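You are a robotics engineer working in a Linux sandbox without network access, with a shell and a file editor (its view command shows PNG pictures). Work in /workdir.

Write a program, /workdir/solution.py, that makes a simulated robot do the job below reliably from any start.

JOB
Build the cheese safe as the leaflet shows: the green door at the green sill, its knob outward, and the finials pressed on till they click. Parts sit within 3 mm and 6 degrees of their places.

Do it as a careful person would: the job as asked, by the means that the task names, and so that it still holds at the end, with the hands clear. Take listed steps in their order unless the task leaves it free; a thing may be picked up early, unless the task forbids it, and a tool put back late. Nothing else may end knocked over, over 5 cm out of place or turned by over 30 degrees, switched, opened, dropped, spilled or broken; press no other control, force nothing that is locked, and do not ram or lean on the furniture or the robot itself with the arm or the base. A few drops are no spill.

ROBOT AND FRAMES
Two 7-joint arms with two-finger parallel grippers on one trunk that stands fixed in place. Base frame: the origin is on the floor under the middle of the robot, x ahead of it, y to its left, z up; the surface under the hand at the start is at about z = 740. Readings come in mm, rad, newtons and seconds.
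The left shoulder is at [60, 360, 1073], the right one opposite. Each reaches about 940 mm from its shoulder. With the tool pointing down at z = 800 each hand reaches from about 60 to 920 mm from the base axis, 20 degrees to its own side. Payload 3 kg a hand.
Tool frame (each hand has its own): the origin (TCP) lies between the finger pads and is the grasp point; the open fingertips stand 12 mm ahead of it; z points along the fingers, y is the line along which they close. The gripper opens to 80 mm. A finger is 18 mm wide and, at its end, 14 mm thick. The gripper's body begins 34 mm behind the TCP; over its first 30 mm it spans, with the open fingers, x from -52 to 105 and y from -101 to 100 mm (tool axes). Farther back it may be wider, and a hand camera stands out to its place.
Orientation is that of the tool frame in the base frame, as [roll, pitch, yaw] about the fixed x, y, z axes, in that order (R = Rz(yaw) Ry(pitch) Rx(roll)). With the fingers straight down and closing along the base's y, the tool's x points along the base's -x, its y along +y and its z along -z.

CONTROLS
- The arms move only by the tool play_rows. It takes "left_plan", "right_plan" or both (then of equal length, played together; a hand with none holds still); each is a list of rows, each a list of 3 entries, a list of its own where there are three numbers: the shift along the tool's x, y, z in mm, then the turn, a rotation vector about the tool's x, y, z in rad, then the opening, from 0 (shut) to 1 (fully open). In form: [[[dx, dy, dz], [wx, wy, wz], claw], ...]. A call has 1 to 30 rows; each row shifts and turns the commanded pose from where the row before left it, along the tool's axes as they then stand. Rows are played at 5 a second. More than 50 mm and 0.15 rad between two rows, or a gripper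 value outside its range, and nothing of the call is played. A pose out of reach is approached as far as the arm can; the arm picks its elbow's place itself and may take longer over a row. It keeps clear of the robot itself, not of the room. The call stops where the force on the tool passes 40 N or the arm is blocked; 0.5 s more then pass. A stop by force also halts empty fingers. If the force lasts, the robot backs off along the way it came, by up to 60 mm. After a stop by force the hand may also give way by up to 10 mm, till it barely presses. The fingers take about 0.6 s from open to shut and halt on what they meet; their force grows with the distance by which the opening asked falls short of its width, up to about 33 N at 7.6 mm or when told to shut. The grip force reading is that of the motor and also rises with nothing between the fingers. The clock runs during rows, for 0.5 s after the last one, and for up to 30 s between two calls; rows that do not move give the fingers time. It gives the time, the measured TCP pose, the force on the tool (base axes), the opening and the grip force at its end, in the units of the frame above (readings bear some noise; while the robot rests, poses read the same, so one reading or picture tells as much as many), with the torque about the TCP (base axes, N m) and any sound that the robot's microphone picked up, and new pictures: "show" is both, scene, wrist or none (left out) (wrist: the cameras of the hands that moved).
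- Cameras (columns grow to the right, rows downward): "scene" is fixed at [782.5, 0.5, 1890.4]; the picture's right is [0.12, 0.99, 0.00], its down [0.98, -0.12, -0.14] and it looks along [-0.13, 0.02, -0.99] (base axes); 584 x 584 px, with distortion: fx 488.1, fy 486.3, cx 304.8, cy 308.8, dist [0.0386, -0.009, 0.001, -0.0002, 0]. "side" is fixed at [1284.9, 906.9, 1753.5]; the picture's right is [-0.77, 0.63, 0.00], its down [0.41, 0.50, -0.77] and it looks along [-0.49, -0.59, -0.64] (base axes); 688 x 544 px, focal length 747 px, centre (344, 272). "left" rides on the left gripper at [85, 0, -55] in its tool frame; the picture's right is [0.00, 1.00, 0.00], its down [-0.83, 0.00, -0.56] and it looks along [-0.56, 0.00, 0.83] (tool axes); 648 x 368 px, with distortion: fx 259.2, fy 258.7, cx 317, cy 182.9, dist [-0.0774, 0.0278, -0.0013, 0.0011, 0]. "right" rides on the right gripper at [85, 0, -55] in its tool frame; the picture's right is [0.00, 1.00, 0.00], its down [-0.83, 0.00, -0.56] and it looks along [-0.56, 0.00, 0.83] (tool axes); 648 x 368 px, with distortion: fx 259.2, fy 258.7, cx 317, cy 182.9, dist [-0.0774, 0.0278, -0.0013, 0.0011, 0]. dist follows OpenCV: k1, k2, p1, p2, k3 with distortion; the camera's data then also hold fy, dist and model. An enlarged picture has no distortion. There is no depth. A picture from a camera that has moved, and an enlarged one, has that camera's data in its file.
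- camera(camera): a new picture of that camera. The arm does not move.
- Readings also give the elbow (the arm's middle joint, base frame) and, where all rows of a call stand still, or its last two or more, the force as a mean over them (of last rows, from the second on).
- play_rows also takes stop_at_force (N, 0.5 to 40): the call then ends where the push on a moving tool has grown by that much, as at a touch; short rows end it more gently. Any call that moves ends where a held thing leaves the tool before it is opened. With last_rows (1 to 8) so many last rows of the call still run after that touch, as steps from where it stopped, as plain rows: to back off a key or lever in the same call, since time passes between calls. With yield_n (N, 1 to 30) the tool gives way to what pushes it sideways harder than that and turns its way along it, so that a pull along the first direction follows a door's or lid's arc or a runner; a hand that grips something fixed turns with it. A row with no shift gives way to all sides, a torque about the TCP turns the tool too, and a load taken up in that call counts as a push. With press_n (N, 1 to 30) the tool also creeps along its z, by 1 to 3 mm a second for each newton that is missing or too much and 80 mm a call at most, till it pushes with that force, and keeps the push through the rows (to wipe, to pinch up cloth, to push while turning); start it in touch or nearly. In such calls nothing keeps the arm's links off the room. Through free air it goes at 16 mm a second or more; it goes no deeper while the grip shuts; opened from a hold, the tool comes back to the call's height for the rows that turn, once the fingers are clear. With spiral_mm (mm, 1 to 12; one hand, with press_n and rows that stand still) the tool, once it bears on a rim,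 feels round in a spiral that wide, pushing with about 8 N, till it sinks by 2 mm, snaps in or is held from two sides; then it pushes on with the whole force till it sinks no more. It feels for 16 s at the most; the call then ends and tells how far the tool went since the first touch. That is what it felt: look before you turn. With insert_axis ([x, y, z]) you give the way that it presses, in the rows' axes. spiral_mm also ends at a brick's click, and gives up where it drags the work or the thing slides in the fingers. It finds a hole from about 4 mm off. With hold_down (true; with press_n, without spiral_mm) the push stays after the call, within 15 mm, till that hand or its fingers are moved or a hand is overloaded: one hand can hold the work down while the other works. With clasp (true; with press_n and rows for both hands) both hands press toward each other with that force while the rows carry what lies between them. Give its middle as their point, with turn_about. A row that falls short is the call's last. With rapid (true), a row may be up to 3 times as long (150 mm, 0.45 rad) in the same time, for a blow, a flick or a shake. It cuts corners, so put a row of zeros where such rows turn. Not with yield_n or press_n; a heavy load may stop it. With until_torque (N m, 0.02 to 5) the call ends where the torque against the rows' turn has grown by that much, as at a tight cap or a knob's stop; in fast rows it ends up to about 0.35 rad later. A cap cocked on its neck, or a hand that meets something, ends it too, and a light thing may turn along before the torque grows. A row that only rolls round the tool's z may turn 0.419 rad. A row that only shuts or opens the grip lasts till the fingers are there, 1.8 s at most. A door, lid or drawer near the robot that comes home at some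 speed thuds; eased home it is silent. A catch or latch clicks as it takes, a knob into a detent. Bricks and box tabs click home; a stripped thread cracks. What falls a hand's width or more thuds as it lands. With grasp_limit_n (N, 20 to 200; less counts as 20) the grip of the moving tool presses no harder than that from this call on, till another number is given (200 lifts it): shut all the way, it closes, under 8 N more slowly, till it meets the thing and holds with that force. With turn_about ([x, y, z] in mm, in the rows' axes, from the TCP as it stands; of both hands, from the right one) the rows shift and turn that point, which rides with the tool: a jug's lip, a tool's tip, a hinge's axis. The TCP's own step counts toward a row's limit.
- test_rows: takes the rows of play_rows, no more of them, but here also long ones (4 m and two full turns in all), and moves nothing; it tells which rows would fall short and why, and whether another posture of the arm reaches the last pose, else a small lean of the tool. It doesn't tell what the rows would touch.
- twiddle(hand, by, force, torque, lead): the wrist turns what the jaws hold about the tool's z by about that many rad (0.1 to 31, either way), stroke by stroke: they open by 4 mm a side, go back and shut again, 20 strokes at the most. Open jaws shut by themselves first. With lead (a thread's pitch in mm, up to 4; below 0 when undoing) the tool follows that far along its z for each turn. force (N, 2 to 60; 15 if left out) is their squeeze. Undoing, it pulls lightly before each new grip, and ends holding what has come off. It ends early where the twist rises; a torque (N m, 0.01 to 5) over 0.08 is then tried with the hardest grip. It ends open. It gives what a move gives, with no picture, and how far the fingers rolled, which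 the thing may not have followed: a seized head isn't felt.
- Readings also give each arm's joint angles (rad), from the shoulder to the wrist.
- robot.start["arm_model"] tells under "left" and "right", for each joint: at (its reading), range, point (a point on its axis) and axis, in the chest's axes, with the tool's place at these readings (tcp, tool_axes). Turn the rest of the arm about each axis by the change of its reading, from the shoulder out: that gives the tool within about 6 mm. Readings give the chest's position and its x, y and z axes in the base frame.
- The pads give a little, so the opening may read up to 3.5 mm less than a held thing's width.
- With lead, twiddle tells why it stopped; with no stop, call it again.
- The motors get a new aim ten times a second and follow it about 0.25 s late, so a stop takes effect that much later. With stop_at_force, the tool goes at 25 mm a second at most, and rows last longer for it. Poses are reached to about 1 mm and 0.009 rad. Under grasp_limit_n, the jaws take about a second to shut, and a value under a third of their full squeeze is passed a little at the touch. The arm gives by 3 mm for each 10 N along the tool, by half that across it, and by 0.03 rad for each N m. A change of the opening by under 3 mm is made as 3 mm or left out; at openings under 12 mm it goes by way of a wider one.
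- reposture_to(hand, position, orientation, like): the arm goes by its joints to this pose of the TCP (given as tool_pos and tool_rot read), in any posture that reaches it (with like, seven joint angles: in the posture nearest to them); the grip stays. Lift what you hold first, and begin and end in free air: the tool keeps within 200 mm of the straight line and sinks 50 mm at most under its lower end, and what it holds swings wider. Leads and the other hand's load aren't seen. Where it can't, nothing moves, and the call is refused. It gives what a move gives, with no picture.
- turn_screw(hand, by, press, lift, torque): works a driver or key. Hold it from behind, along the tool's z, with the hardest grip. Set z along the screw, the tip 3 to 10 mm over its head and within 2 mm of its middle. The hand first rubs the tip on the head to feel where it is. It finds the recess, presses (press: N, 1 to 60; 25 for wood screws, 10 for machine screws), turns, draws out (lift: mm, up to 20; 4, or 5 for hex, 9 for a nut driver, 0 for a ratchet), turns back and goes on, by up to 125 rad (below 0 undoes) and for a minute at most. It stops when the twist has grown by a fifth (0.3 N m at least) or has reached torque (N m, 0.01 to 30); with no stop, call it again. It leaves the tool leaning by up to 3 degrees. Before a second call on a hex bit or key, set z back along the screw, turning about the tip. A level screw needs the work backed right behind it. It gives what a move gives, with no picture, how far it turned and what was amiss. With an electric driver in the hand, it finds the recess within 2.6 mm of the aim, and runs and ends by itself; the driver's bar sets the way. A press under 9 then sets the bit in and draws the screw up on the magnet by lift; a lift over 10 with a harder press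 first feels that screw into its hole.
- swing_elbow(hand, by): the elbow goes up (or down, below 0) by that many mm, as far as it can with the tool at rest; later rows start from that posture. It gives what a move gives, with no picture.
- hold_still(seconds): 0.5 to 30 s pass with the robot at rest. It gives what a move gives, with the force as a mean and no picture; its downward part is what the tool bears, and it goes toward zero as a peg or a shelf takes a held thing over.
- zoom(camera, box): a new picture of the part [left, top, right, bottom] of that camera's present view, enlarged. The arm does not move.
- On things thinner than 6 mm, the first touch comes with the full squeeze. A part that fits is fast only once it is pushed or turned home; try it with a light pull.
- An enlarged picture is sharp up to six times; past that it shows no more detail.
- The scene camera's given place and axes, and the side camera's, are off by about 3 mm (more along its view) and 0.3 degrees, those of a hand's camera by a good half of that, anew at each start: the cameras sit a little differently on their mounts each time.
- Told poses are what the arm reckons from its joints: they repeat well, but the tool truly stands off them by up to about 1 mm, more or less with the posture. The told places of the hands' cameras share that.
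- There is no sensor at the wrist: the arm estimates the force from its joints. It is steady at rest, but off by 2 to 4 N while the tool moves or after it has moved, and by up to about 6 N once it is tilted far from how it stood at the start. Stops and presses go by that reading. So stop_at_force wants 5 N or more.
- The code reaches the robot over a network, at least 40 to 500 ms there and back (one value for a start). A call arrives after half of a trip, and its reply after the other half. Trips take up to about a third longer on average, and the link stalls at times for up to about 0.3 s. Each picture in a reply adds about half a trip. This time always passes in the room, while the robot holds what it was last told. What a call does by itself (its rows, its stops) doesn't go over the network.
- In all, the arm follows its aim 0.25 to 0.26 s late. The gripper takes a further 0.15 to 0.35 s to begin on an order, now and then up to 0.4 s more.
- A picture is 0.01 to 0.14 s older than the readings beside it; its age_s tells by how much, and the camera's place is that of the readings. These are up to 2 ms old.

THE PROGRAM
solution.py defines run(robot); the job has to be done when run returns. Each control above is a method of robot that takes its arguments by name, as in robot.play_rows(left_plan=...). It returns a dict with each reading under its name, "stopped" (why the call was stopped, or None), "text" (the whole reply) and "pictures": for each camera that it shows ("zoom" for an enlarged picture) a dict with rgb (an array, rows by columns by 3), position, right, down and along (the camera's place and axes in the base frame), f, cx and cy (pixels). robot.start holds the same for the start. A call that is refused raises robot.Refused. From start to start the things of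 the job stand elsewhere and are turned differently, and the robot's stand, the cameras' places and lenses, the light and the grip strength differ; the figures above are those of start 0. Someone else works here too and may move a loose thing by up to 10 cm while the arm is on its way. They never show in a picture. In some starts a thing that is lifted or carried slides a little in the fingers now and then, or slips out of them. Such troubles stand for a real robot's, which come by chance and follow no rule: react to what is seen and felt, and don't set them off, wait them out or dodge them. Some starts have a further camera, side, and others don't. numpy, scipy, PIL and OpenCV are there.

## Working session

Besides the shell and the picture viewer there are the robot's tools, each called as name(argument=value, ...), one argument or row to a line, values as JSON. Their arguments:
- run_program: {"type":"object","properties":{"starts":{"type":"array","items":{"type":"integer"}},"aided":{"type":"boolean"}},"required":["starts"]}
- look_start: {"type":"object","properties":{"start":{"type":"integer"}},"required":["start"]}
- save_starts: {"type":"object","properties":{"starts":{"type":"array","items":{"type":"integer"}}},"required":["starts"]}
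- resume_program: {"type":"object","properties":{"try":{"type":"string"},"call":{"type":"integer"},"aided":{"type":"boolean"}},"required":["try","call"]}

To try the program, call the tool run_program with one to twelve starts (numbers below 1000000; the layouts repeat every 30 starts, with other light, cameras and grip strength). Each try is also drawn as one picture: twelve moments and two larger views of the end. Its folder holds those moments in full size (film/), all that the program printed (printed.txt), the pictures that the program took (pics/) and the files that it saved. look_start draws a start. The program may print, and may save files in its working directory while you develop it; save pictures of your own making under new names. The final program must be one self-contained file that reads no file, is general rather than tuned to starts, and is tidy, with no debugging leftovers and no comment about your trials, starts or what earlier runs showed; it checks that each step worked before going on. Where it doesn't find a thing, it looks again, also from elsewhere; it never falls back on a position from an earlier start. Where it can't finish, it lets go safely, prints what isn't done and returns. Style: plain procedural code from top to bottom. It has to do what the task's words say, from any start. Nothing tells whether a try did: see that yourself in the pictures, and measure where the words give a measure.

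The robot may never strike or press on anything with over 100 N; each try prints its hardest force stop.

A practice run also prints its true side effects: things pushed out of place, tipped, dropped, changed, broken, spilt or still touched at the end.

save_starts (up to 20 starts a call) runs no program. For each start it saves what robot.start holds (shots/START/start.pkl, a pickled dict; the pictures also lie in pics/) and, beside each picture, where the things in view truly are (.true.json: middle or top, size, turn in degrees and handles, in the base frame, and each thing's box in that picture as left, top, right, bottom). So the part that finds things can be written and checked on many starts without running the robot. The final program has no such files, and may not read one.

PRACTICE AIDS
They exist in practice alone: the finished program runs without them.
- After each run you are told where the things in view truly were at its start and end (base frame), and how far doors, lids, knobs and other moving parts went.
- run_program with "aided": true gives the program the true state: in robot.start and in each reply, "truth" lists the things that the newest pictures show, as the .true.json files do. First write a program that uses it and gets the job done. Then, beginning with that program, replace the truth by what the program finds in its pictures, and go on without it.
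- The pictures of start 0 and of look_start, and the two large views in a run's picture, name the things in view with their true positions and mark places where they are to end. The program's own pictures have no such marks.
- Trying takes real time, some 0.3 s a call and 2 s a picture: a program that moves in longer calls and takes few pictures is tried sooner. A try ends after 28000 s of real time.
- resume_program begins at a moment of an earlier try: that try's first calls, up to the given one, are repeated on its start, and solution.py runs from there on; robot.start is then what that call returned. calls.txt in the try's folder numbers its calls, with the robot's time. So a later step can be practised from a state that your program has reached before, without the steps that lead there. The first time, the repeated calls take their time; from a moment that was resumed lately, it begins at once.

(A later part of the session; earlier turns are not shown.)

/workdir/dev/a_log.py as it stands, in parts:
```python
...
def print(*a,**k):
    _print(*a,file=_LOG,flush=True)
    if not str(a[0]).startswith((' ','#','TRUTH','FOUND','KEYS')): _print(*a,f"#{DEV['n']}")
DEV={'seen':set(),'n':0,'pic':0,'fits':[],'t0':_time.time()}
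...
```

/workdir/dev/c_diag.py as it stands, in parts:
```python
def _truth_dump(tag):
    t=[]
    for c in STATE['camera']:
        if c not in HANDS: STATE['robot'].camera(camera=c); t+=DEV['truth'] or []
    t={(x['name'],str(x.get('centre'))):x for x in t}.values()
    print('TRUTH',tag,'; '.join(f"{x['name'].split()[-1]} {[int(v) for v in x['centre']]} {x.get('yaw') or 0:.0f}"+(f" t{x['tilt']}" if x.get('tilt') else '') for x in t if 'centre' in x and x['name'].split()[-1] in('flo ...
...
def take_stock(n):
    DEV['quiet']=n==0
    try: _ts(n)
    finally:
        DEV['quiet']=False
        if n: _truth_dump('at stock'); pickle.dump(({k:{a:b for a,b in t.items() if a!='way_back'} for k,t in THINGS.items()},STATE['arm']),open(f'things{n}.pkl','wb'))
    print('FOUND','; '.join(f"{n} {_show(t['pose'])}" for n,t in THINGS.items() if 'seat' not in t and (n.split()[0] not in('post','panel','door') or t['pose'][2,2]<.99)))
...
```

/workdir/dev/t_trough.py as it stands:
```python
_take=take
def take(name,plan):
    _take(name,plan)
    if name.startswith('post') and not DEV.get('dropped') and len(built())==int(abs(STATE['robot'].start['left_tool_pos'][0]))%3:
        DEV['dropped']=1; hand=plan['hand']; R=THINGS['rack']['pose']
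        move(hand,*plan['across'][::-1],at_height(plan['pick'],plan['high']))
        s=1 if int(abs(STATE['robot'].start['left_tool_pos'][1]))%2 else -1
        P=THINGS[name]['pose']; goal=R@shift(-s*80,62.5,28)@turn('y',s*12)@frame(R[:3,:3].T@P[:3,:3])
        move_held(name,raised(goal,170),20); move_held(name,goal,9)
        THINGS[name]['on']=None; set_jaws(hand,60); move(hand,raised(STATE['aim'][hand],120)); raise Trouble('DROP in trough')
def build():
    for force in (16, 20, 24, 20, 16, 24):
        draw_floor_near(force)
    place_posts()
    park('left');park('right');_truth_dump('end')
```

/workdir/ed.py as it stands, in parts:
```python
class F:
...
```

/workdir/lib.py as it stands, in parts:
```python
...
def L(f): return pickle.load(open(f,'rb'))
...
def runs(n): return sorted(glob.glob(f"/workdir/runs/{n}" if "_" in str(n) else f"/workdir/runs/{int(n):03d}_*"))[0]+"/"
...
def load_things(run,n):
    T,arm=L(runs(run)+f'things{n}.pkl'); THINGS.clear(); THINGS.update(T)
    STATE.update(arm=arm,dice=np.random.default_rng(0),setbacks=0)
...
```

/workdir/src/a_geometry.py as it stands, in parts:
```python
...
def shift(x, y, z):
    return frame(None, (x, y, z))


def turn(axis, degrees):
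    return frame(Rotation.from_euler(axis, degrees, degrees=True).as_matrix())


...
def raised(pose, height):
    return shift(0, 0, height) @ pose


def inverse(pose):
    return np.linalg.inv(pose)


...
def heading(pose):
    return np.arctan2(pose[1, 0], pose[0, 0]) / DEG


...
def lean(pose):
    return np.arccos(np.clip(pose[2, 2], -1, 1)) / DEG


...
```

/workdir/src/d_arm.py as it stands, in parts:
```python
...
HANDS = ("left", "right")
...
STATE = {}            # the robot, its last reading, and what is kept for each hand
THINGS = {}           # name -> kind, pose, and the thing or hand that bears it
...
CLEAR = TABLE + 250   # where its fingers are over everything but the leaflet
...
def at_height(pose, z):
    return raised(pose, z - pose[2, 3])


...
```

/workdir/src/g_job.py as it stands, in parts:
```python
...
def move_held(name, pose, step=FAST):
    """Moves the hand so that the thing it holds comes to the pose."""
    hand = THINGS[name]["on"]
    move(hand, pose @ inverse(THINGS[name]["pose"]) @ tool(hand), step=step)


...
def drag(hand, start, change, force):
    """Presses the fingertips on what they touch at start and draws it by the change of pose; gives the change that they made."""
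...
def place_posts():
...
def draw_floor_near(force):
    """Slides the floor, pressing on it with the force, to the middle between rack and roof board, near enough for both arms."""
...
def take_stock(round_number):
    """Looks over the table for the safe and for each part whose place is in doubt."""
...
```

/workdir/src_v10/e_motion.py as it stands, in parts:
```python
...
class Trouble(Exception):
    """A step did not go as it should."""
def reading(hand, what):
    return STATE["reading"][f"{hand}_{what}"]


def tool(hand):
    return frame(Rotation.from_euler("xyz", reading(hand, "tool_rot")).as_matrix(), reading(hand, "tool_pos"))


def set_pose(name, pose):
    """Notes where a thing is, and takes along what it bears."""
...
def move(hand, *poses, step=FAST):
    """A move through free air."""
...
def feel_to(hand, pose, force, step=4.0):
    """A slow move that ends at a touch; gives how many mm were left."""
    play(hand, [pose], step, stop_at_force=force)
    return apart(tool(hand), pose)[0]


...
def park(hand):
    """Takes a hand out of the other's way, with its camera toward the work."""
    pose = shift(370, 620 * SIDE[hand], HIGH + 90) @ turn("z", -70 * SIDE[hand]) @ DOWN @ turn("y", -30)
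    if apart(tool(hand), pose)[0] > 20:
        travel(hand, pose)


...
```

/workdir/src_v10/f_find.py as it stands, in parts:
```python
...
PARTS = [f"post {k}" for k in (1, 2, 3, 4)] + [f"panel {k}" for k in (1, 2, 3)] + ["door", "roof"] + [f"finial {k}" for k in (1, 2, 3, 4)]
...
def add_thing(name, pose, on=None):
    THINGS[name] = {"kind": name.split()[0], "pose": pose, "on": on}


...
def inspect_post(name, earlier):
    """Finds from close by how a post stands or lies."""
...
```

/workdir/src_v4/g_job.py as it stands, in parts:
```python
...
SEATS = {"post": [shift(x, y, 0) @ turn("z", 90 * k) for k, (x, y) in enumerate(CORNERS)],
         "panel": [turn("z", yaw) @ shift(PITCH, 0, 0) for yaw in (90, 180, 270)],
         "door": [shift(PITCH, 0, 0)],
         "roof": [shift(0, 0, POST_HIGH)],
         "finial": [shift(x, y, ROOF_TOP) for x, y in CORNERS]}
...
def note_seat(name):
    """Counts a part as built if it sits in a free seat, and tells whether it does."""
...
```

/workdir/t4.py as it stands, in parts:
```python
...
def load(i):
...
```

run_program(
  starts=[0,2,6,10],
  aided=true,
)

```text
start 0: the program ran to its end; ended at 622 s after 263 calls; force stops 0; side effects: none; picture: runs/041_start0/film.png
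truly, at the start (base frame, mm): cheese safe floor middle [612.0, 49.0, 752.0], turned 96.0 degrees; grooved post middle [725.0, -145.0, 844.0], turned 90.0 degrees; grooved post middle [655.0, -145.0, 844.0], turned 180.0 degrees; grooved post middle [585.0, -145.0, 844.0], turned 90.0 degrees; grooved post middle [515.0, -145.0, 844.0], turned 0.0 degrees; gauze door middle [731.0, -285.0, 821.0], turned 90.0 degrees; gauze panel middle [655.0, -285.0, 821.0], turned 90.0 degrees; gauze panel middle [585.0, -285.0, 821.0], turned 90.0 degrees; gauze panel middle [515.0, -285.0, 821.0], turned 90.0 degrees; cheese safe roof middle [593.0, 314.0, 789.0], turned 87.0 degrees; wooden finial middle [737.0, 217.0, 768.0], turned 87.0 degrees; wooden finial middle [740.0, 277.0, 768.0], turned 87.0 degrees; wooden finial middle [743.0, 337.0, 768.0], turned 87.0 degrees; wooden finial middle [745.0, 397.0, 768.0], turned 87.0 degrees; panel board middle [620.0, -245.0, 754.0], turned 90.0 degrees; leaflet middle [350.0, 365.0, 873.0], turned 90.0 degrees
truly, at the end (base frame, mm): cheese safe floor middle [612.0, 49.0, 752.0], turned 96.0 degrees; grooved post middle [541.0, -39.0, 842.0], turned 5.0 degrees; grooved post middle [523.0, 121.0, 842.0], turned -84.0 degrees; grooved post middle [683.0, 137.0, 842.0], turned -174.0 degrees; grooved post middle [700.0, -22.0, 842.0], turned 96.0 degrees; gauze door middle [731.0, -285.0, 821.0], turned 90.0 degrees; gauze panel middle [655.0, -285.0, 821.0], turned 90.0 degrees; gauze panel middle [585.0, -285.0, 821.0], turned 90.0 degrees; gauze panel middle [515.0, -285.0, 821.0], turned 90.0 degrees; cheese safe roof middle [593.0, 314.0, 789.0], turned 87.0 degrees; wooden finial middle [737.0, 217.0, 768.0], turned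 87.0 degrees; wooden finial middle [740.0, 277.0, 768.0], turned 87.0 degrees; wooden finial middle [743.0, 337.0, 768.0], turned 87.0 degrees; wooden finial middle [745.0, 397.0, 768.0], turned 87.0 degrees; copper jam pan middle [420.0, -860.0, 905.0], turned 90.0 degrees; leaflet middle [350.0, 365.0, 873.0], turned 90.0 degrees
CARRY post 2 #20 left c0.9 set_in grip [0.0, 0.0, 135.0] tilt 0 thick 24 slant 0 #20
CARRY post 3 #41 right c0.7 set_in grip [0.0, 0.0, 135.0] tilt 0 thick 24 slant 0 #41
CARRY post 1 #63 right c0.3 set_in grip [0.0, 0.0, 135.0] tilt 0 thick 24 slant 0 #63
Taking stock again: DROP in trough #79
DRAG #134 left tilt 24 want [-80.0, 2.0, 0.0] made [-78.0, 0.0, -0.0] #134
CARRY post 1 #142 left c9.0 pass_and_set_in grip [6.0, -0.0, 124.0] tilt 45 thick 24 slant 0 #142
SLID post #199 s0.69 d[9.9, 0.3, 28.8] r[0.1, 2.0, -0.0] #199
CARRY post 4 #213 right c0.5 set_in grip [0.0, 0.0, 135.0] tilt 0 thick 24 slant 0 #213
Not done: the panel 1 is not in place; the panel 2 is not in place; the panel 3 is not in place; the door is not in place; the roof is not in place; the finial 1 is not in place; the finial 2 is not in place; the finial 3 is not in place; the finial 4 is not in place; not every finial has clicked #263
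calls 263 sim 620.8 real 742 #263

start 2: the program ran to its end; ended at 484 s after 202 calls; force stops 0; side effects: none; picture: runs/041_start2/film.png
truly, at the start (base frame, mm): cheese safe floor middle [754.0, 20.0, 752.0], turned -90.0 degrees; grooved post middle [775.0, -145.0, 844.0], turned 90.0 degrees; grooved post middle [705.0, -145.0, 844.0], turned 180.0 degrees; grooved post middle [635.0, -145.0, 844.0], turned 90.0 degrees; grooved post middle [565.0, -145.0, 844.0], turned 0.0 degrees; gauze door middle [781.0, -285.0, 821.0], turned 90.0 degrees; gauze panel middle [705.0, -285.0, 821.0], turned 90.0 degrees; gauze panel middle [635.0, -285.0, 821.0], turned 90.0 degrees; gauze panel middle [565.0, -285.0, 821.0], turned 90.0 degrees; cheese safe roof middle [640.0, 305.0, 789.0], turned 90.0 degrees; wooden finial middle [776.0, 201.0, 764.0], turned -42.0 degrees; wooden finial middle [788.0, 275.0, 768.0], turned 90.0 degrees; wooden finial middle [788.0, 335.0, 768.0], turned 90.0 degrees; wooden finial middle [788.0, 395.0, 768.0], turned 90.0 degrees; leaflet middle [398.0, 369.0, 873.0], turned 89.0 degrees; copper jam pan middle [470.0, -860.0, 905.0], turned 90.0 degrees
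truly, at the end (base frame, mm): cheese safe floor middle [652.0, 26.0, 752.0], turned -90.0 degrees; grooved post middle [572.0, 105.0, 842.0], turned -90.0 degrees; grooved post middle [731.0, -55.0, 842.0], turned 90.0 degrees; grooved post middle [571.0, -54.0, 842.0], turned 0.0 degrees; grooved post middle [732.0, 106.0, 842.0], turned 180.0 degrees; gauze door middle [781.0, -285.0, 821.0], turned 90.0 degrees; gauze panel middle [705.0, -285.0, 821.0], turned 90.0 degrees; gauze panel middle [635.0, -285.0, 821.0], turned 90.0 degrees; gauze panel middle [565.0, -285.0, 821.0], turned 90.0 degrees; cheese safe roof middle [640.0, 305.0, 789.0], turned 90.0 degrees; wooden finial middle [776.0, 201.0, 764.0], turned -42.0 degrees; wooden finial middle [788.0, 275.0, 768.0], turned 90.0 degrees; wooden finial middle [788.0, 335.0, 768.0], turned 90.0 degrees; wooden finial middle [788.0, 395.0, 768.0], turned 90.0 degrees; copper jam pan middle [470.0, -860.0, 905.0], turned 90.0 degrees; leaflet middle [398.0, 369.0, 873.0], turned 89.0 degrees
DRAG #31 left tilt 0 want [-118.0, 11.0, -0.0] made [-116.0, 10.0, -0.0] #31
CARRY post 4 #38 right c1.6 set_in grip [0.0, 0.0, 135.0] tilt 0 thick 24 slant 0 #38
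CARRY post 2 #58 right c1.0 set_in grip [0.0, 0.0, 135.0] tilt 0 thick 24 slant 0 #58
CARRY post 1 #77 left c3.8 set_in grip [0.0, 0.0, 135.0] tilt 0 thick 24 slant 0 #77
Taking stock again: the left hand did not get where it should: it fell short #93
CARRY post 1 #145 left c3.8 set_in grip [0.0, 0.0, 135.0] tilt 0 thick 24 slant 0 #145
CARRY post 3 #167 right c0.8 set_in grip [0.0, 0.0, 135.0] tilt 0 thick 24 slant 0 #167
Not done: the panel 1 is not in place; the panel 2 is not in place; the panel 3 is not in place; the door is not in place; the roof is not in place; the finial 1 is not in place; the finial 2 is not in place; the finial 3 is not in place; the finial 4 is not in place; not every finial has clicked #202
calls 202 sim 483.3 real 554 #202

start 6: the program ran to its end; ended at 1762 s after 671 calls; force stops 9, the hardest at 203 N; side effects: none; picture: runs/041_start6/film.png
truly, at the start (base frame, mm): cheese safe floor middle [698.0, 83.0, 752.0], turned -3.0 degrees; grooved post middle [725.0, -95.0, 844.0], turned 90.0 degrees; grooved post middle [655.0, -95.0, 844.0], turned 180.0 degrees; grooved post middle [585.0, -95.0, 844.0], turned 90.0 degrees; grooved post middle [515.0, -95.0, 844.0], turned 0.0 degrees; gauze door middle [731.0, -235.0, 821.0], turned 90.0 degrees; gauze panel middle [655.0, -235.0, 821.0], turned 90.0 degrees; gauze panel middle [585.0, -235.0, 821.0], turned 90.0 degrees; gauze panel middle [515.0, -235.0, 821.0], turned 90.0 degrees; cheese safe roof middle [589.0, 347.0, 789.0], turned 93.0 degrees; wooden finial middle [743.0, 219.0, 756.0], turned -84.0 degrees; wooden finial middle [752.0, 286.0, 764.0], turned -48.0 degrees; wooden finial middle [735.0, 386.0, 768.0], turned 93.0 degrees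; wooden finial middle [731.0, 446.0, 768.0], turned 93.0 degrees; leaflet middle [343.0, 420.0, 873.0], turned 90.0 degrees; panel board middle [620.0, -195.0, 754.0], turned 90.0 degrees
truly, at the end (base frame, mm): cheese safe floor middle [616.0, 73.0, 752.0], turned -1.0 degrees; grooved post middle [589.0, -139.0, 764.0], turned 93.0 degrees; grooved post middle [538.0, 155.0, 842.0], turned -91.0 degrees; grooved post middle [698.0, 151.0, 842.0], turned 179.0 degrees; grooved post middle [533.0, -5.0, 842.0], turned -2.0 degrees; gauze door middle [723.0, -240.0, 820.0], turned 92.0 degrees; gauze panel middle [647.0, -243.0, 821.0], turned 92.0 degrees; gauze panel middle [563.0, -247.0, 821.0], turned 92.0 degrees; gauze panel middle [493.0, -248.0, 821.0], turned 92.0 degrees; cheese safe roof middle [589.0, 347.0, 789.0], turned 93.0 degrees; wooden finial middle [743.0, 219.0, 756.0], turned -84.0 degrees; wooden finial middle [752.0, 286.0, 764.0], turned -48.0 degrees; wooden finial middle [735.0, 386.0, 768.0], turned 93.0 degrees; wooden finial middle [731.0, 446.0, 768.0], turned 93.0 degrees; copper jam pan middle [420.0, -810.0, 905.0], turned 90.0 degrees; leaflet middle [343.0, 420.0, 873.0], turned 90.0 degrees
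12 (right hand): the force on the tool passed its limit at 203 N (the readings are from after the stop); the commanded pose is now the measured one #199
CARRY post 4 #243 right c8.0 pass_and_set_in grip [-6.0, 0.0, 2.0] tilt 14 thick 24 slant 0 #243
Taking stock again: the post 4 is not where it was #248
DRAG #303 right tilt 8 want [-140.0, -3.0, 0.0] made [-134.0, -2.0, 0.0] #303
CARRY post 4 #310 right c8.6 pass_and_set_in grip [-6.0, 0.0, 124.0] tilt 15 thick 24 slant 0 #310
Taking stock again: the right hand did not get where it should: stopped in row 9 (right hand): the force on the tool passed its limit at 52 N (the readings are from after the stop); the commanded pose is now the measured one #314
DRAG #368 right tilt 16 want [140.0, 1.0, 0.0] made [138.0, 3.0, -0.0] #368
CARRY post 4 #375 right c7.4 pass_and_set_in grip [-0.0, -6.0, 14.0] tilt 0 thick 24 slant 0 #375
Taking stock again: the fingers met something near the post 4 #382
DRAG #437 right tilt 16 want [-140.0, -2.0, 0.0] made [-135.0, 1.0, 0.0] #437
CARRY post 4 #444 left c8.3 pass_and_set_in grip [-0.0, -6.0, 124.0] tilt 45 thick 24 slant 0 #444
Taking stock again: the left hand did not get where it should: stopped in row 12 (left hand): the force on the tool passed its limit at 64 N (the readings are from after the stop); the commanded pose is now the measured one #449
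Taking stock again: there is no way to take the next part #491
Taking stock again: there is no way to take the next part #530
DRAG #584 right tilt 16 want [140.0, 3.0, 0.0] made [140.0, 4.0, -0.0] #584
CARRY post 4 #591 right c7.7 pass_and_set_in grip [-6.0, 0.0, 14.0] tilt 0 thick 24 slant 0 #591
Taking stock again: the fingers met something near the post 4 #598
DRAG #653 right tilt 16 want [-140.0, -3.0, 0.0] made [-134.0, -2.0, -0.0] #653
CARRY post 4 #660 left c9.5 pass_and_set_in grip [-6.0, 0.0, 138.0] tilt 45 thick 24 slant 0 #660
Taking stock again: the left hand did not get where it should: stopped in row 12 (left hand): the force on the tool passed its limit at 55 N (the readings are from after the stop); the commanded pose is now the measured one #665
Not done: the post 4 is not in place; the panel 1 is not in place; the panel 2 is not in place; the panel 3 is not in place; the door is not in place; the roof is not in place; the finial 1 is not in place; the finial 2 is not in place; the finial 3 is not in place; the finial 4 is not in place; not every finial has clicked #671
calls 671 sim 1761.4 real 1944 #671

start 10: the program ran to its end; ended at 452 s after 203 calls; force stops 1, the hardest at 48 N; side effects: none; picture: runs/041_start10/film.png
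truly, at the start (base frame, mm): cheese safe floor middle [602.0, 22.0, 752.0], turned -92.0 degrees; grooved post middle [725.0, -145.0, 844.0], turned 90.0 degrees; grooved post middle [655.0, -145.0, 844.0], turned 180.0 degrees; grooved post middle [585.0, -145.0, 844.0], turned 90.0 degrees; grooved post middle [515.0, -145.0, 844.0], turned 0.0 degrees; gauze door middle [731.0, -285.0, 821.0], turned 90.0 degrees; gauze panel middle [655.0, -285.0, 821.0], turned 90.0 degrees; gauze panel middle [585.0, -285.0, 821.0], turned 90.0 degrees; gauze panel middle [515.0, -285.0, 821.0], turned 90.0 degrees; cheese safe roof middle [598.0, 314.0, 789.0], turned 90.0 degrees; wooden finial middle [746.0, 224.0, 768.0], turned 90.0 degrees; wooden finial middle [746.0, 284.0, 768.0], turned 90.0 degrees; wooden finial middle [746.0, 344.0, 768.0], turned 90.0 degrees; wooden finial middle [746.0, 404.0, 768.0], turned 90.0 degrees; panel board middle [620.0, -245.0, 754.0], turned 90.0 degrees; leaflet middle [354.0, 363.0, 873.0], turned 88.0 degrees
truly, at the end (base frame, mm): cheese safe floor middle [602.0, 22.0, 752.0], turned -92.0 degrees; grooved post middle [525.0, 105.0, 842.0], turned -92.0 degrees; grooved post middle [679.0, -61.0, 842.0], turned 88.0 degrees; grooved post middle [685.0, 100.0, 842.0], turned 178.0 degrees; grooved post middle [520.0, -55.0, 842.0], turned -2.0 degrees; gauze door middle [731.0, -285.0, 821.0], turned 90.0 degrees; gauze panel middle [655.0, -285.0, 821.0], turned 90.0 degrees; gauze panel middle [585.0, -285.0, 821.0], turned 90.0 degrees; gauze panel middle [515.0, -285.0, 821.0], turned 90.0 degrees; cheese safe roof middle [598.0, 314.0, 789.0], turned 90.0 degrees; wooden finial middle [746.0, 224.0, 768.0],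 turned 90.0 degrees; wooden finial middle [746.0, 284.0, 768.0], turned 90.0 degrees; wooden finial middle [746.0, 344.0, 768.0], turned 90.0 degrees; wooden finial middle [746.0, 404.0, 768.0], turned 90.0 degrees; copper jam pan middle [420.0, -860.0, 905.0], turned 90.0 degrees; leaflet middle [354.0, 363.0, 873.0], turned 88.0 degrees
CARRY post 2 #20 left c0.8 set_in grip [0.0, 0.0, 135.0] tilt 0 thick 24 slant 0 #20
CARRY post 4 #43 right c0.8 set_in grip [0.0, 0.0, 135.0] tilt 0 thick 24 slant 0 #43
Taking stock again: the right hand did not get where it should: stopped in row 3 (right hand): the force on the tool passed its limit at 48 N (the readings are from after the stop); the commanded pose is now the measured one #60
CARRY post 4 #128 right c0.8 set_in grip [0.0, 0.0, 135.0] tilt 0 thick 24 slant 0 #128
CARRY post 3 #149 right c0.5 set_in grip [0.0, 0.0, 135.0] tilt 0 thick 24 slant 0 #149
CARRY post 1 #171 right c0.3 set_in grip [0.0, 0.0, 135.0] tilt 0 thick 24 slant 0 #171
Not done: the panel 1 is not in place; the panel 2 is not in place; the panel 3 is not in place; the door is not in place; the roof is not in place; the finial 1 is not in place; the finial 2 is not in place; the finial 3 is not in place; the finial 4 is not in place; not every finial has clicked #203
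calls 203 sim 451.5 real 559 #203
```

```bash
cd /workdir; grep -v "^TRUTH\|^FOUND" runs/041_start6/log.txt | sed -n '/DROP in trough/,/#248/p' | grep -v "fit[0-9]* \(comb\|floor\|rack\|board\)\|green" | sed 's/(the readings are from after the stop); the commanded pose is now the measured one//' | cut -c1-210 | head -70
```

```text
(no output)
```

View /workdir/runs/041_start6/film.png

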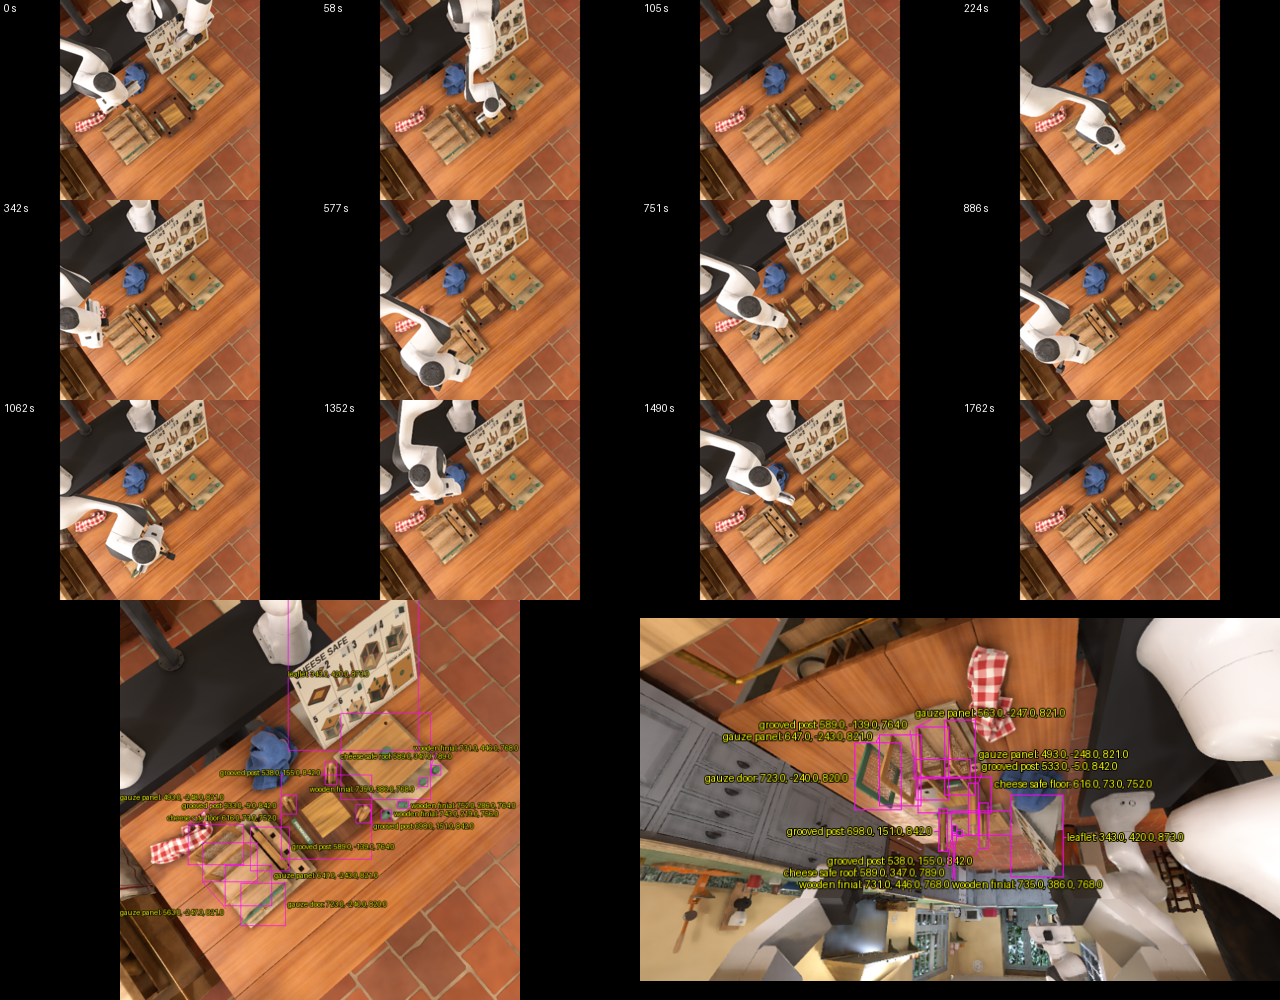

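```bash
cd /workdir; cut -c1-150 runs/041_start6/printed.txt | head -16; echo; grep -v "^TRUTH\|^FOUND" runs/041_start6/log.txt | grep -n "passed its limit\|plan post\|Taking stock\|DRAG" | sed 's/(the readings are from after the stop); the commanded pose is now the measured one//; s/the force on the tool passed its limit at/STOP/' | cut -c1-200 | head -40
```

```text
DRAG #26 left tilt 0 want [-98.0, -9.0, -0.0] made [-98.0, -10.0, 0.0] #26
DRAG #47 left tilt 0 want [-96.0, -9.0, -0.0] made [-91.0, -11.0, 0.0] #47
CARRY post 2 #54 left c0.7 set_in grip [0.0, 0.0, 135.0] tilt 0 thick 24 slant 0 #54
CARRY post 3 #74 right c0.7 set_in grip [0.0, 0.0, 135.0] tilt 0 thick 24 slant 0 #74
CARRY post 4 #97 right c0.3 set_in grip [0.0, 0.0, 135.0] tilt 0 thick 24 slant 0 #97
Taking stock again: the post 4 slipped out of the fingers #110
CARRY post 1 #151 left c0.3 set_in grip [0.0, 0.0, 135.0] tilt 0 thick 24 slant 0 #151
DRAG #188 right tilt 16 want [140.0, 3.0, 0.0] made [140.0, 6.0, -0.0] #188
CARRY post 4 #195 right c9.2 pass_and_set_in grip [-0.0, -6.0, 2.0] tilt 0 thick 24 slant 0 #195
Taking stock again: the right hand did not get where it should: stopped in row 12 (right hand): the force on the tool passed its limit at 203 N (the r
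CARRY post 4 #243 right c8.0 pass_and_set_in grip [-6.0, 0.0, 2.0] tilt 14 thick 24 slant 0 #243
Taking stock again: the post 4 is not where it was #248
DRAG #303 right tilt 8 want [-140.0, -3.0, 0.0] made [-134.0, -2.0, 0.0] #303
CARRY post 4 #310 right c8.6 pass_and_set_in grip [-6.0, 0.0, 124.0] tilt 15 thick 24 slant 0 #310
Taking stock again: the right hand did not get where it should: stopped in row 9 (right hand): the force on the tool passed its limit at 52 N (the rea
DRAG #368 right tilt 16 want [140.0, 1.0, 0.0] made [138.0, 3.0, -0.0] #368

25:    #23 l [679.1, 82.0, 776.2] F[0.2, -0.7, 1.2] w63.9 {} | stopped in row 1 (left hand): STOP 40 N 
27:DRAG #26 left tilt 0 want [-98.0, -9.0, -0.0] made [-98.0, -10.0, 0.0]
31:    #39 l [641.8, 77.9, 776.2] F[0.7, 1.0, -0.1] w63.9 {} | stopped in row 9 (left hand): STOP 40 N 
32:    #46 l [581.1, 71.4, 776.1] F[0.6, -0.1, 0.0] w63.9 {} | stopped in row 3 (left hand): STOP 40 N 
33:DRAG #47 left tilt 0 want [-96.0, -9.0, -0.0] made [-91.0, -11.0, 0.0]
41:#58 t130 plan post 2: left c0.7 to set_in [698.0, 152.0] h135 tilt 0/0 yaw 180/-92 q[0.4, 0.4, 0.3, 1.6, -0.1, 1.2, -2.4] w24
53:#79 t174 plan post 3: right c0.7 to set_in [537.0, 155.0] h135 tilt 0/0 yaw -0/89 q[0.3, 0.3, 0.2, 1.6, -0.1, 1.2, 0.5] w24
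65:#100 t213 plan post 4: right c0.3 to set_in [693.0, -11.0] h135 tilt 0/0 yaw 90/88 q[0.2, 0.3, 0.2, 1.6, -0.1, 1.2, -1.1] w24
69:Taking stock again: the post 4 slipped out of the fingers
82:#155 t381 plan post 1: left c0.3 to set_in [536.0, -7.0] h135 tilt 0/0 yaw -90/-91 q[1.0, 0.3, -0.3, 1.7, 0.1, 1.2, -0.8] w24
96:    #183 r [606.7, -129.0, 789.7] F[0.5, -0.9, 0.1] w9.0 {} | stopped in row 2 (right hand): STOP 40 N 
98:DRAG #188 right tilt 16 want [140.0, 3.0, 0.0] made [140.0, 6.0, -0.0]
101:#198 t483 plan post 4: right c9.2 to pass_and_set_in [807.0, -128.0] h2 tilt 0/0 yaw 2/2 q[0.2, 0.5, 0.1, 1.4, -0.1, 1.3, 0.3] w24
103:    #199 r [807.6, -125.3, 871.2] F[0.7, -1.4, 0.0] w37.8 {} | stopped in row 12 (right hand): STOP 203 N 
104:Taking stock again: the right hand did not get where it should: stopped in row 12 (right hand): STOP 203 N 
116:#246 t597 plan post 4: right c8.0 to pass_and_set_in [776.0, -325.0] h2 tilt 14/14 yaw 88/88 q[-0.0, 0.5, 0.0, 1.4, 0.2, 1.4, -1.6] w24
118:Taking stock again: the post 4 is not where it was
131:DRAG #303 right tilt 8 want [-140.0, -3.0, 0.0] made [-134.0, -2.0, 0.0]
134:#313 t776 plan post 4: right c8.6 to pass_and_set_in [551.0, -138.0] h124 tilt 15/15 yaw 1/1 q[0.2, -0.1, 0.2, 2.3, -0.1, 0.7, 0.5] w24
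135:    #314 r [555.1, -135.4, 897.8] F[0.1, 0.5, 0.7] w37.5 {} | stopped in row 9 (right hand): STOP 52 N 
136:Taking stock again: the right hand did not get where it should: stopped in row 9 (right hand): STOP 52 N 
152:DRAG #368 right tilt 16 want [140.0, 1.0, 0.0] made [138.0, 3.0, -0.0]
155:#378 t943 plan post 4: right c7.4 to pass_and_set_in [794.0, -137.0] h14 tilt 0/0 yaw 1/1 q[0.2, 0.4, 0.1, 1.5, -0.0, 1.2, 0.3] w24
159:Taking stock again: the fingers met something near the post 4
174:DRAG #437 right tilt 16 want [-140.0, -2.0, 0.0] made [-135.0, 1.0, 0.0]
177:#448 t1131 plan post 4: left c8.3 to pass_and_set_in [547.0, -140.0] h124 tilt 45/45 yaw -178/-178 q[1.1, 0.1, -0.3, 1.9, -0.9, 0.8, -1.7] w24
179:    #449 l [549.7, -143.4, 897.9] F[-2.6, 0.3, 5.1] w38.1 {} | stopped in row 12 (left hand): STOP 64 N 
180:Taking stock again: the left hand did not get where it should: stopped in row 12 (left hand): STOP 64 N 
191:Taking stock again: there is no way to take the next part
202:Taking stock again: there is no way to take the next part
214:    #578 r [601.5, -132.7, 789.7] F[-0.9, 1.3, 2.0] w0.0 {} | stopped in row 2 (right hand): STOP 40 N 
217:DRAG #584 right tilt 16 want [140.0, 3.0, 0.0] made [140.0, 4.0, -0.0]
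220:#594 t1554 plan post 4: right c7.7 to pass_and_set_in [792.0, -136.0] h14 tilt 0/0 yaw 2/2 q[0.2, 0.4, 0.1, 1.5, -0.1, 1.2, 0.3] w24
223:Taking stock again: the fingers met something near the post 4
236:DRAG #653 right tilt 16 want [-140.0, -3.0, 0.0] made [-134.0, -2.0, -0.0]
239:#664 t1746 plan post 4: left c9.5 to pass_and_set_in [528.0, -142.0] h138 tilt 45/45 yaw -177/-177 q[1.2, 0.1, -0.2, 1.9, -0.9, 0.8, -1.7] w24
241:    #665 l [528.2, -143.2, 876.1] F[0.2, 0.0, 3.4] w38.4 {} | stopped in row 12 (left hand): STOP 55 N 
242:Taking stock again: the left hand did not get where it should: stopped in row 12 (left hand): STOP 55 N 
```

```bash
cd /workdir; cat > t88.py <<'EOF'
from lib import *
for n in (1,2,3,4):
    load_things('041_start6',n); print(n,'; '.join(f"{k} {t['pose'][:3,3].round().astype(int).tolist()} y{heading(t['pose']):.0f} l{lean(t['pose']):.0f} {t['on']}" for k,t in THINGS.items() if k.split()[0] in('rack','panel','door','post')))
calls=L(runs('041_start6')+'calls.pkl')
for i,(n,k,r) in enumerate(calls):
    if r['stopped'] and '203 N' in r['stopped']:
        for n,k,r in calls[i-1:i+1]: print(n,r['right_tool_pos'],r['right_tool_rot'],r['right_joint angles'])
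        print(np.round([row[0] for row in k['right_plan']]).tolist()); print(r['text'][-400:])
EOF
python t88.py; sed -n '84,103p' <(grep -v "^TRUTH\|^FOUND" runs/041_start6/log.txt) | cut -c1-190
```

```text
1 rack [619, -197, 740] y0 l0 None; post 1 [514, -95, 765] y-0 l0 rack; panel 1 [514, -237, 752] y0 l0 rack; post 2 [699, 150, 764] y179 l0 floor; panel 2 [584, -237, 752] y0 l0 rack; post 3 [539, 153, 764] y-91 l0 floor; panel 3 [654, -237, 752] y0 l0 rack; door [724, -237, 752] y0 l0 rack; post 4 [676, -132, 764] y91 l90 None
2 rack [719, -199, 740] y-0 l0 None; post 1 [533, -6, 764] y-2 l0 floor; panel 1 [614, -239, 752] y-0 l0 rack; post 2 [698, 149, 764] y178 l0 floor; panel 2 [684, -239, 752] y-0 l0 rack; post 3 [538, 154, 764] y-92 l0 floor; panel 3 [754, -240, 752] y-0 l0 rack; door [824, -240, 752] y-0 l0 rack; post 4 [775, -327, 873] y-179 l90 None
3 rack [713, -199, 740] y-0 l0 None; post 1 [533, -5, 764] y-2 l0 floor; panel 1 [608, -239, 752] y-0 l0 rack; post 2 [698, 150, 764] y178 l0 floor; panel 2 [678, -239, 752] y-0 l0 rack; post 3 [538, 155, 764] y-92 l0 floor; panel 3 [748, -239, 752] y-0 l0 rack; door [818, -239, 752] y-0 l0 rack; post 4 [811, -132, 764] y91 l90 None
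4 rack [608, -204, 740] y-1 l0 None; post 1 [533, -6, 764] y-2 l0 floor; panel 1 [502, -242, 752] y-1 l0 rack; post 2 [698, 150, 764] y178 l0 floor; panel 2 [572, -243, 752] y-1 l0 rack; post 3 [538, 154, 764] y-92 l0 floor; panel 3 [642, -245, 752] y-1 l0 rack; door [712, -246, 752] y-1 l0 rack; post 4 [674, -139, 764] y90 l90 None
reposture_to [721.0, -154.3, 1069.5] [3.14, -0.002, -3.114] [0.218, 0.463, 0.105, 1.431, -0.047, 1.251, 0.3]
play_rows [807.6, -125.3, 871.2] [-3.138, 0.0, -3.11] [0.262, 1.026, 0.079, 0.984, -0.079, 1.134, 0.304]
[[-17.0, 5.0, 16.0], [-17.0, 5.0, 16.0], [-17.0, 5.0, 16.0], [-17.0, 5.0, 16.0], [-17.0, 5.0, 16.0], [-0.0, -0.0, 26.0], [-0.0, -0.0, 26.0], [-0.0, -0.0, 26.0], [-0.0, -0.0, 26.0], [-0.0, -0.0, 26.0], [-0.0, -0.0, 26.0], [-0.0, -0.0, 26.0], [0.0, 0.0, 0.0]]
0.9, -272.8, 1166.1]
right joints allow a turn about the tool's z of: [1.92, -4.189]
chest position: [-0.3, -0.1, 1073.0]
chest axes: [[1.0, 0.0, 0.0001], [0.0, 1.0, 0.0001], [-0.0001, -0.0001, 1.0]]
stops so far: 5, the hardest at 203 N
stopped in row 12 (right hand): the force on the tool passed its limit at 203 N (the readings are from after the stop); the commanded pose is now the measured one
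      true#161 panel [650, -236, 821] 90 t4
      true#164 post [536, -6, 1052] -1
    fit28 postH [44] s0.76 d[0.0, -0.3, 0.8] r[-0.5, 0.4, -0.1] -> [536.7, -6.1, 973.3] y-0.9 l0.3
    fit29 comb [44] s0.73 d[-0.0, -0.0, 0.0] r[0.0, -0.0, -0.0] -> [536.7, -6.2, 973.3] y-0.9 l0.3
    fit30 comb [44] s0.62 d[0.1, -1.9, 0.1] r[-0.0, -0.0, -0.5] -> [615.8, 71.7, 764.1] y-91.5 l0.0
    fit31 postH [45] s0.77 d[-0.1, -0.0, -0.3] r[-0.0, 0.1, -0.0] -> [533.3, 4.8, 824.4] y-1.4 l0.1
    fit32 comb [45] s0.71 d[-0.0, -0.0, 0.0] r[0.0, -0.1, -0.0] -> [533.3, 4.6, 824.4] y-1.4 l0.1
    fit33 comb [45] s0.63 d[-0.4, -0.4, 0.2] r[-0.0, -0.0, 0.1] -> [615.3, 72.1, 764.2] y-91.4 l0.0
    #169 l [534.0, -6.1, 899.3] F[-1.1, 0.1, -1.5] w23.7 {'stop_at_force': 8} | stopped in row 7 (left hand): TOUCH
    fit34 post* [46] s0.58 d[-0.5, 0.8, -0.5] r[0.2, -0.0, -0.4] -> [532.9, -5.2, 763.6] y-1.7 l0.2
    #179 r [605.9, -129.8, 789.9] F[-0.1, -0.7, 0.3] w0.0 {'stop_at_force': 6} | stopped in row 8 (right hand): TOUCH
      true#183 panel [650, -236, 821] 90 t5
    #183 r [606.7, -129.0, 789.7] F[0.5, -0.9, 0.1] w9.0 {} | stopped in row 2 (right hand): the force on the tool passed its limit at 40 N (the readings are from after the stop); the comman
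      true#186 door [823, -232, 821] 91; panel [755, -234, 821] 91 t7; panel [671, -234, 821] 91 t7; panel [608, -234, 821] 91
DRAG #188 right tilt 16 want [140.0, 3.0, 0.0] made [140.0, 6.0, -0.0]
    fit_post from [745.0, -127.0, 764.0] a166 mid [731.2, -130.2, 760.7] z[-1.0, -0.03, -0.0] x[-0.03, 1.0, -0.01]
CARRY post 4 #195 right c9.2 pass_and_set_in grip [-0.0, -6.0, 2.0] tilt 0 thick 24 slant 0
#198 t483 plan post 4: right c9.2 to pass_and_set_in [807.0, -128.0] h2 tilt 0/0 yaw 2/2 q[0.2, 0.5, 0.1, 1.4, -0.1, 1.3, 0.3] w24
      true#199 post [733, -132, 764] 91 t90; door [824, -239, 821] 90; panel [756, -239, 821] 90 t7; panel [672, -238, 821] 90 t7; panel [608, -237, 821] 90; board [714, -198, 754] 90
    #199 r [807.6, -125.3, 871.2] F[0.7, -1.4, 0.0] w37.8 {} | stopped in row 12 (right hand): the force on the tool passed its limit at 203 N (the readings are from after the stop); the com
```

```bash
cd /workdir; cat > e8.py <<'EOF'
from ed import F
e=F('src/e_motion.py')
e('''def set_jaws(hand, opening):''','''def come_down(hand, pose):
    """A move down among the things, slow enough to do no harm if one is not where it was seen."""
    if feel_to(hand, pose, 14, 20) > 5:
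        raise Trouble(f"the {hand} hand met something on its way down")


def set_jaws(hand, opening):''')
g=F('src/g_job.py')
g('''    move(hand, at_height(hover, max(hover[2, 3], CLEAR)), hover, step=30)
''','''    move(hand, at_height(hover, max(hover[2, 3], CLEAR)), step=30)
    come_down(hand, hover)
''')
g('''    move_held(name, raised(goal, 45), 25)
''','''    over = raised(goal, 45) @ inverse(THINGS[name]["pose"]) @ tool(hand)
    move(hand, at_height(over, max(over[2, 3], CLEAR)), step=25)
    come_down(hand, over)
''')
g('''    move(hand, raised(start, 15), step=30)
''','''    come_down(hand, raised(start, 15))
''')
g('''    """Slides a lying post to where it can be lifted, and tells whether there was a way to."""''',
  '''    """Slides a lying post to where it can be lifted, and tells whether there was a way to.
    The touch is light, since what the post lies on could slide along; so all is looked at again afterwards."""''')
g('''        set_pose(name, drag(hand, start, shift(*way), 12) @ THINGS[name]["pose"])
        inspect_post(name, [])
        if name not in THINGS:
            raise Trouble(f"the {name} is not where it was drawn")
''','''        set_pose(name, drag(hand, start, shift(*way), 0) @ THINGS[name]["pose"])
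        take_stock(STATE["setbacks"])
''')
EOF
python e8.py; ls shots | tr '\n' ' '; cat > dev/r_resume.py <<'EOF'
_begin=begin
def begin(robot):
    class R: pass
    r=R(); r.start=pickle.load(open(f'/workdir/shots/{RESUME[1]}/start.pkl','rb'))
    _begin(r); STATE.update(robot=robot,reading=robot.start); STATE['aim']={h:tool(h) for h in HANDS}
    STATE['opening']={h:min(reading(h,'width'),80) for h in HANDS}
    T,_=pickle.load(open(f'/workdir/runs/{RESUME[0]}_start{RESUME[1]}/things{RESUME[2]}.pkl','rb')); THINGS.update(T)
    exec(RESUME[3])
    STATE['setbacks']=1
EOF
cat > dev/q_case.py <<'EOF'
RESUME=('041',6,1,"add_thing('post 1',THINGS['floor']['pose']@min(SEATS['post'],key=lambda s:np.linalg.norm((THINGS['floor']['pose']@s)[:2,3]-[535,-6]))); assert note_seat('post 1')")
EOF
cat > dev/o_posts.py <<'EOF'
def build():
    for force in (16, 20, 24, 20, 16, 24):
        draw_floor_near(force)
    place_posts()
    park('left');park('right');_truth_dump('end'); PARTS[4:]=[]; STATE['clicks']=4
EOF
python - <<'EOF'
s=open('/workdir/dev/t_trough.py').read(); s=s[:s.index('def build():')].replace("62.5,28)@turn('y',s*12)","62.5,50)@turn('y',s*9)").replace('-s*80','-s*70'); open('/workdir/dev/t_trough.py','w').write(s)
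s=open('/workdir/dev/x_slip.py').read(); s=s[:s.index('def build():')]; open('/workdir/dev/x_slip.py','w').write(s)
s=open('/workdir/dev/c_diag.py').read().replace("if n: _truth_dump('at stock'); pickle.dump(","DEV['st']=DEV.get('st',-1)+1; n=DEV['st']\n        if n: _truth_dump('at stock'); pickle.dump("); open('/workdir/dev/c_diag.py','w').write(s)
EOF
./build.sh a c o q r; sed -n 168,180p runs/041_start6/calls.txt | cut -c1-90
```

```text
0 1 10 11 12 13 14 15 16 17 18 19 2 20 21 22 23 24 25 26 27 28 29 3 4 5 6 7 8 9 2369 solution.py
168 407.4 s play_rows
169 409.5 s play_rows
170 411.0 s play_rows
171 412.9 s play_rows
172 413.0 s zoom
173 424.6 s play_rows
174 428.5 s reposture_to
175 430.4 s play_rows
176 434.1 s reposture_to
177 435.4 s play_rows
178 437.7 s play_rows
179 440.0 s play_rows
180 441.3 s play_rows
```

resume_program(
  try="041_start6",
  call=174,
  aided=true,
)

```text
start 6: the program ran to its end; ended at 4935 s after 1585 calls; force stops 3, the hardest at 40 N; side effects: none; picture: runs/042_start6/film.png
truly, at the start (base frame, mm): cheese safe floor middle [698.0, 83.0, 752.0], turned -3.0 degrees; grooved post middle [725.0, -95.0, 844.0], turned 90.0 degrees; grooved post middle [655.0, -95.0, 844.0], turned 180.0 degrees; grooved post middle [585.0, -95.0, 844.0], turned 90.0 degrees; grooved post middle [515.0, -95.0, 844.0], turned 0.0 degrees; gauze door middle [731.0, -235.0, 821.0], turned 90.0 degrees; gauze panel middle [655.0, -235.0, 821.0], turned 90.0 degrees; gauze panel middle [585.0, -235.0, 821.0], turned 90.0 degrees; gauze panel middle [515.0, -235.0, 821.0], turned 90.0 degrees; cheese safe roof middle [589.0, 347.0, 789.0], turned 93.0 degrees; wooden finial middle [743.0, 219.0, 756.0], turned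 -84.0 degrees; wooden finial middle [752.0, 286.0, 764.0], turned -48.0 degrees; wooden finial middle [735.0, 386.0, 768.0], turned 93.0 degrees; wooden finial middle [731.0, 446.0, 768.0], turned 93.0 degrees; leaflet middle [343.0, 420.0, 873.0], turned 90.0 degrees; panel board middle [620.0, -195.0, 754.0], turned 90.0 degrees
truly, at the end (base frame, mm): cheese safe floor middle [616.0, 73.0, 752.0], turned -1.0 degrees; grooved post middle [539.0, -142.0, 764.0], turned 91.0 degrees; grooved post middle [538.0, 155.0, 842.0], turned -91.0 degrees; grooved post middle [698.0, 151.0, 842.0], turned 179.0 degrees; grooved post middle [533.0, -5.0, 842.0], turned -2.0 degrees; gauze door middle [718.0, -241.0, 820.0], turned 91.0 degrees; gauze panel middle [643.0, -243.0, 821.0], turned 91.0 degrees; gauze panel middle [559.0, -243.0, 821.0], turned 91.0 degrees; gauze panel middle [503.0, -245.0, 821.0], turned 91.0 degrees; cheese safe roof middle [589.0, 347.0, 789.0], turned 93.0 degrees; wooden finial middle [743.0, 219.0, 756.0], turned -84.0 degrees; wooden finial middle [752.0, 286.0, 764.0], turned -48.0 degrees; wooden finial middle [735.0, 386.0, 768.0], turned 93.0 degrees; wooden finial middle [731.0, 446.0, 768.0], turned 93.0 degrees; copper jam pan middle [420.0, -810.0, 905.0], turned 90.0 degrees; leaflet middle [343.0, 420.0, 873.0], turned 90.0 degrees
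-2.0, 0.0] #529
DRAG #577 left tilt 56 want [-50.0, -1.0, 0.0] made [-49.0, -0.0, -0.0] #577
DRAG #626 left tilt 56 want [-50.0, -1.0, 0.0] made [-50.0, -1.0, -0.0] #626
DRAG #673 left tilt 56 want [-50.0, -1.0, 0.0] made [-51.0, -0.0, -1.0] #673
DRAG #725 left tilt 56 want [-50.0, -1.0, 0.0] made [-50.0, -1.0, 0.0] #725
DRAG #774 left tilt 56 want [-50.0, -1.0, 0.0] made [-51.0, -0.0, -0.0] #774
DRAG #823 right tilt 56 want [-50.0, -1.0, 0.0] made [-48.0, -1.0, -2.0] #823
DRAG #875 right tilt 56 want [-50.0, -1.0, 0.0] made [-48.0, -1.0, -0.0] #875
Taking stock again: the posts would not all go in #916
DRAG #963 left tilt 16 want [-50.0, -1.0, 0.0] made [-49.0, -1.0, -2.0] #963
DRAG #1011 left tilt 24 want [-50.0, -1.0, 0.0] made [-50.0, -1.0, 0.0] #1011
DRAG #1060 left tilt 16 want [-50.0, -1.0, 0.0] made [-50.0, -1.0, 0.0] #1060
DRAG #1108 left tilt 24 want [-50.0, -1.0, 0.0] made [-51.0, -1.0, 0.0] #1108
DRAG #1156 left tilt 16 want [-50.0, -1.0, 0.0] made [-50.0, -0.0, 0.0] #1156
DRAG #1204 left tilt 16 want [-50.0, -1.0, 0.0] made [-49.0, -1.0, -0.0] #1204
CARRY post 4 #1243 left c12.3 pass_and_set_in grip [-6.0, 0.0, 138.0] tilt 20 thick 24 slant 0 #1243
Taking stock again: the fingers met something near the post 4 #1251
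Taking stock again: a post was not found #1286
DRAG #1334 left tilt 24 want [-50.0, -1.0, 0.0] made [-50.0, -1.0, -0.0] #1334
CARRY post 4 #1373 left c12.9 pass_and_set_in grip [-0.0, -6.0, 138.0] tilt 20 thick 24 slant 0 #1373
Taking stock again: the fingers met something near the post 4 #1381
CARRY post 4 #1423 left c12.6 pass_and_set_in grip [-0.0, -6.0, 138.0] tilt 30 thick 24 slant 0 #1423
Taking stock again: the fingers met something near the post 4 #1432
CARRY post 4 #1473 left c13.3 pass_and_set_in grip [-6.0, 0.0, 138.0] tilt 20 thick 24 slant 0 #1473
Taking stock again: the fingers met something near the post 4 #1481
DRAG #1530 left tilt 16 want [-50.0, -1.0, 0.0] made [-50.0, -1.0, 1.0] #1530
CARRY post 4 #1570 left c16.2 pass_and_set_in grip [-6.0, 0.0, 138.0] tilt 20 thick 24 slant 0 #1570
Taking stock again: the fingers met something near the post 4 #1579
Not done: the post 4 is not in place; the panel 1 is not in place; the panel 2 is not in place; the panel 3 is not in place; the door is not in place; the roof is not in place; the finial 1 is not in place; the finial 2 is not in place; the finial 3 is not in place; the finial 4 is not in place; not every finial has clicked #1585
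calls 1585 sim 4934.8 real 5226 #1585
```

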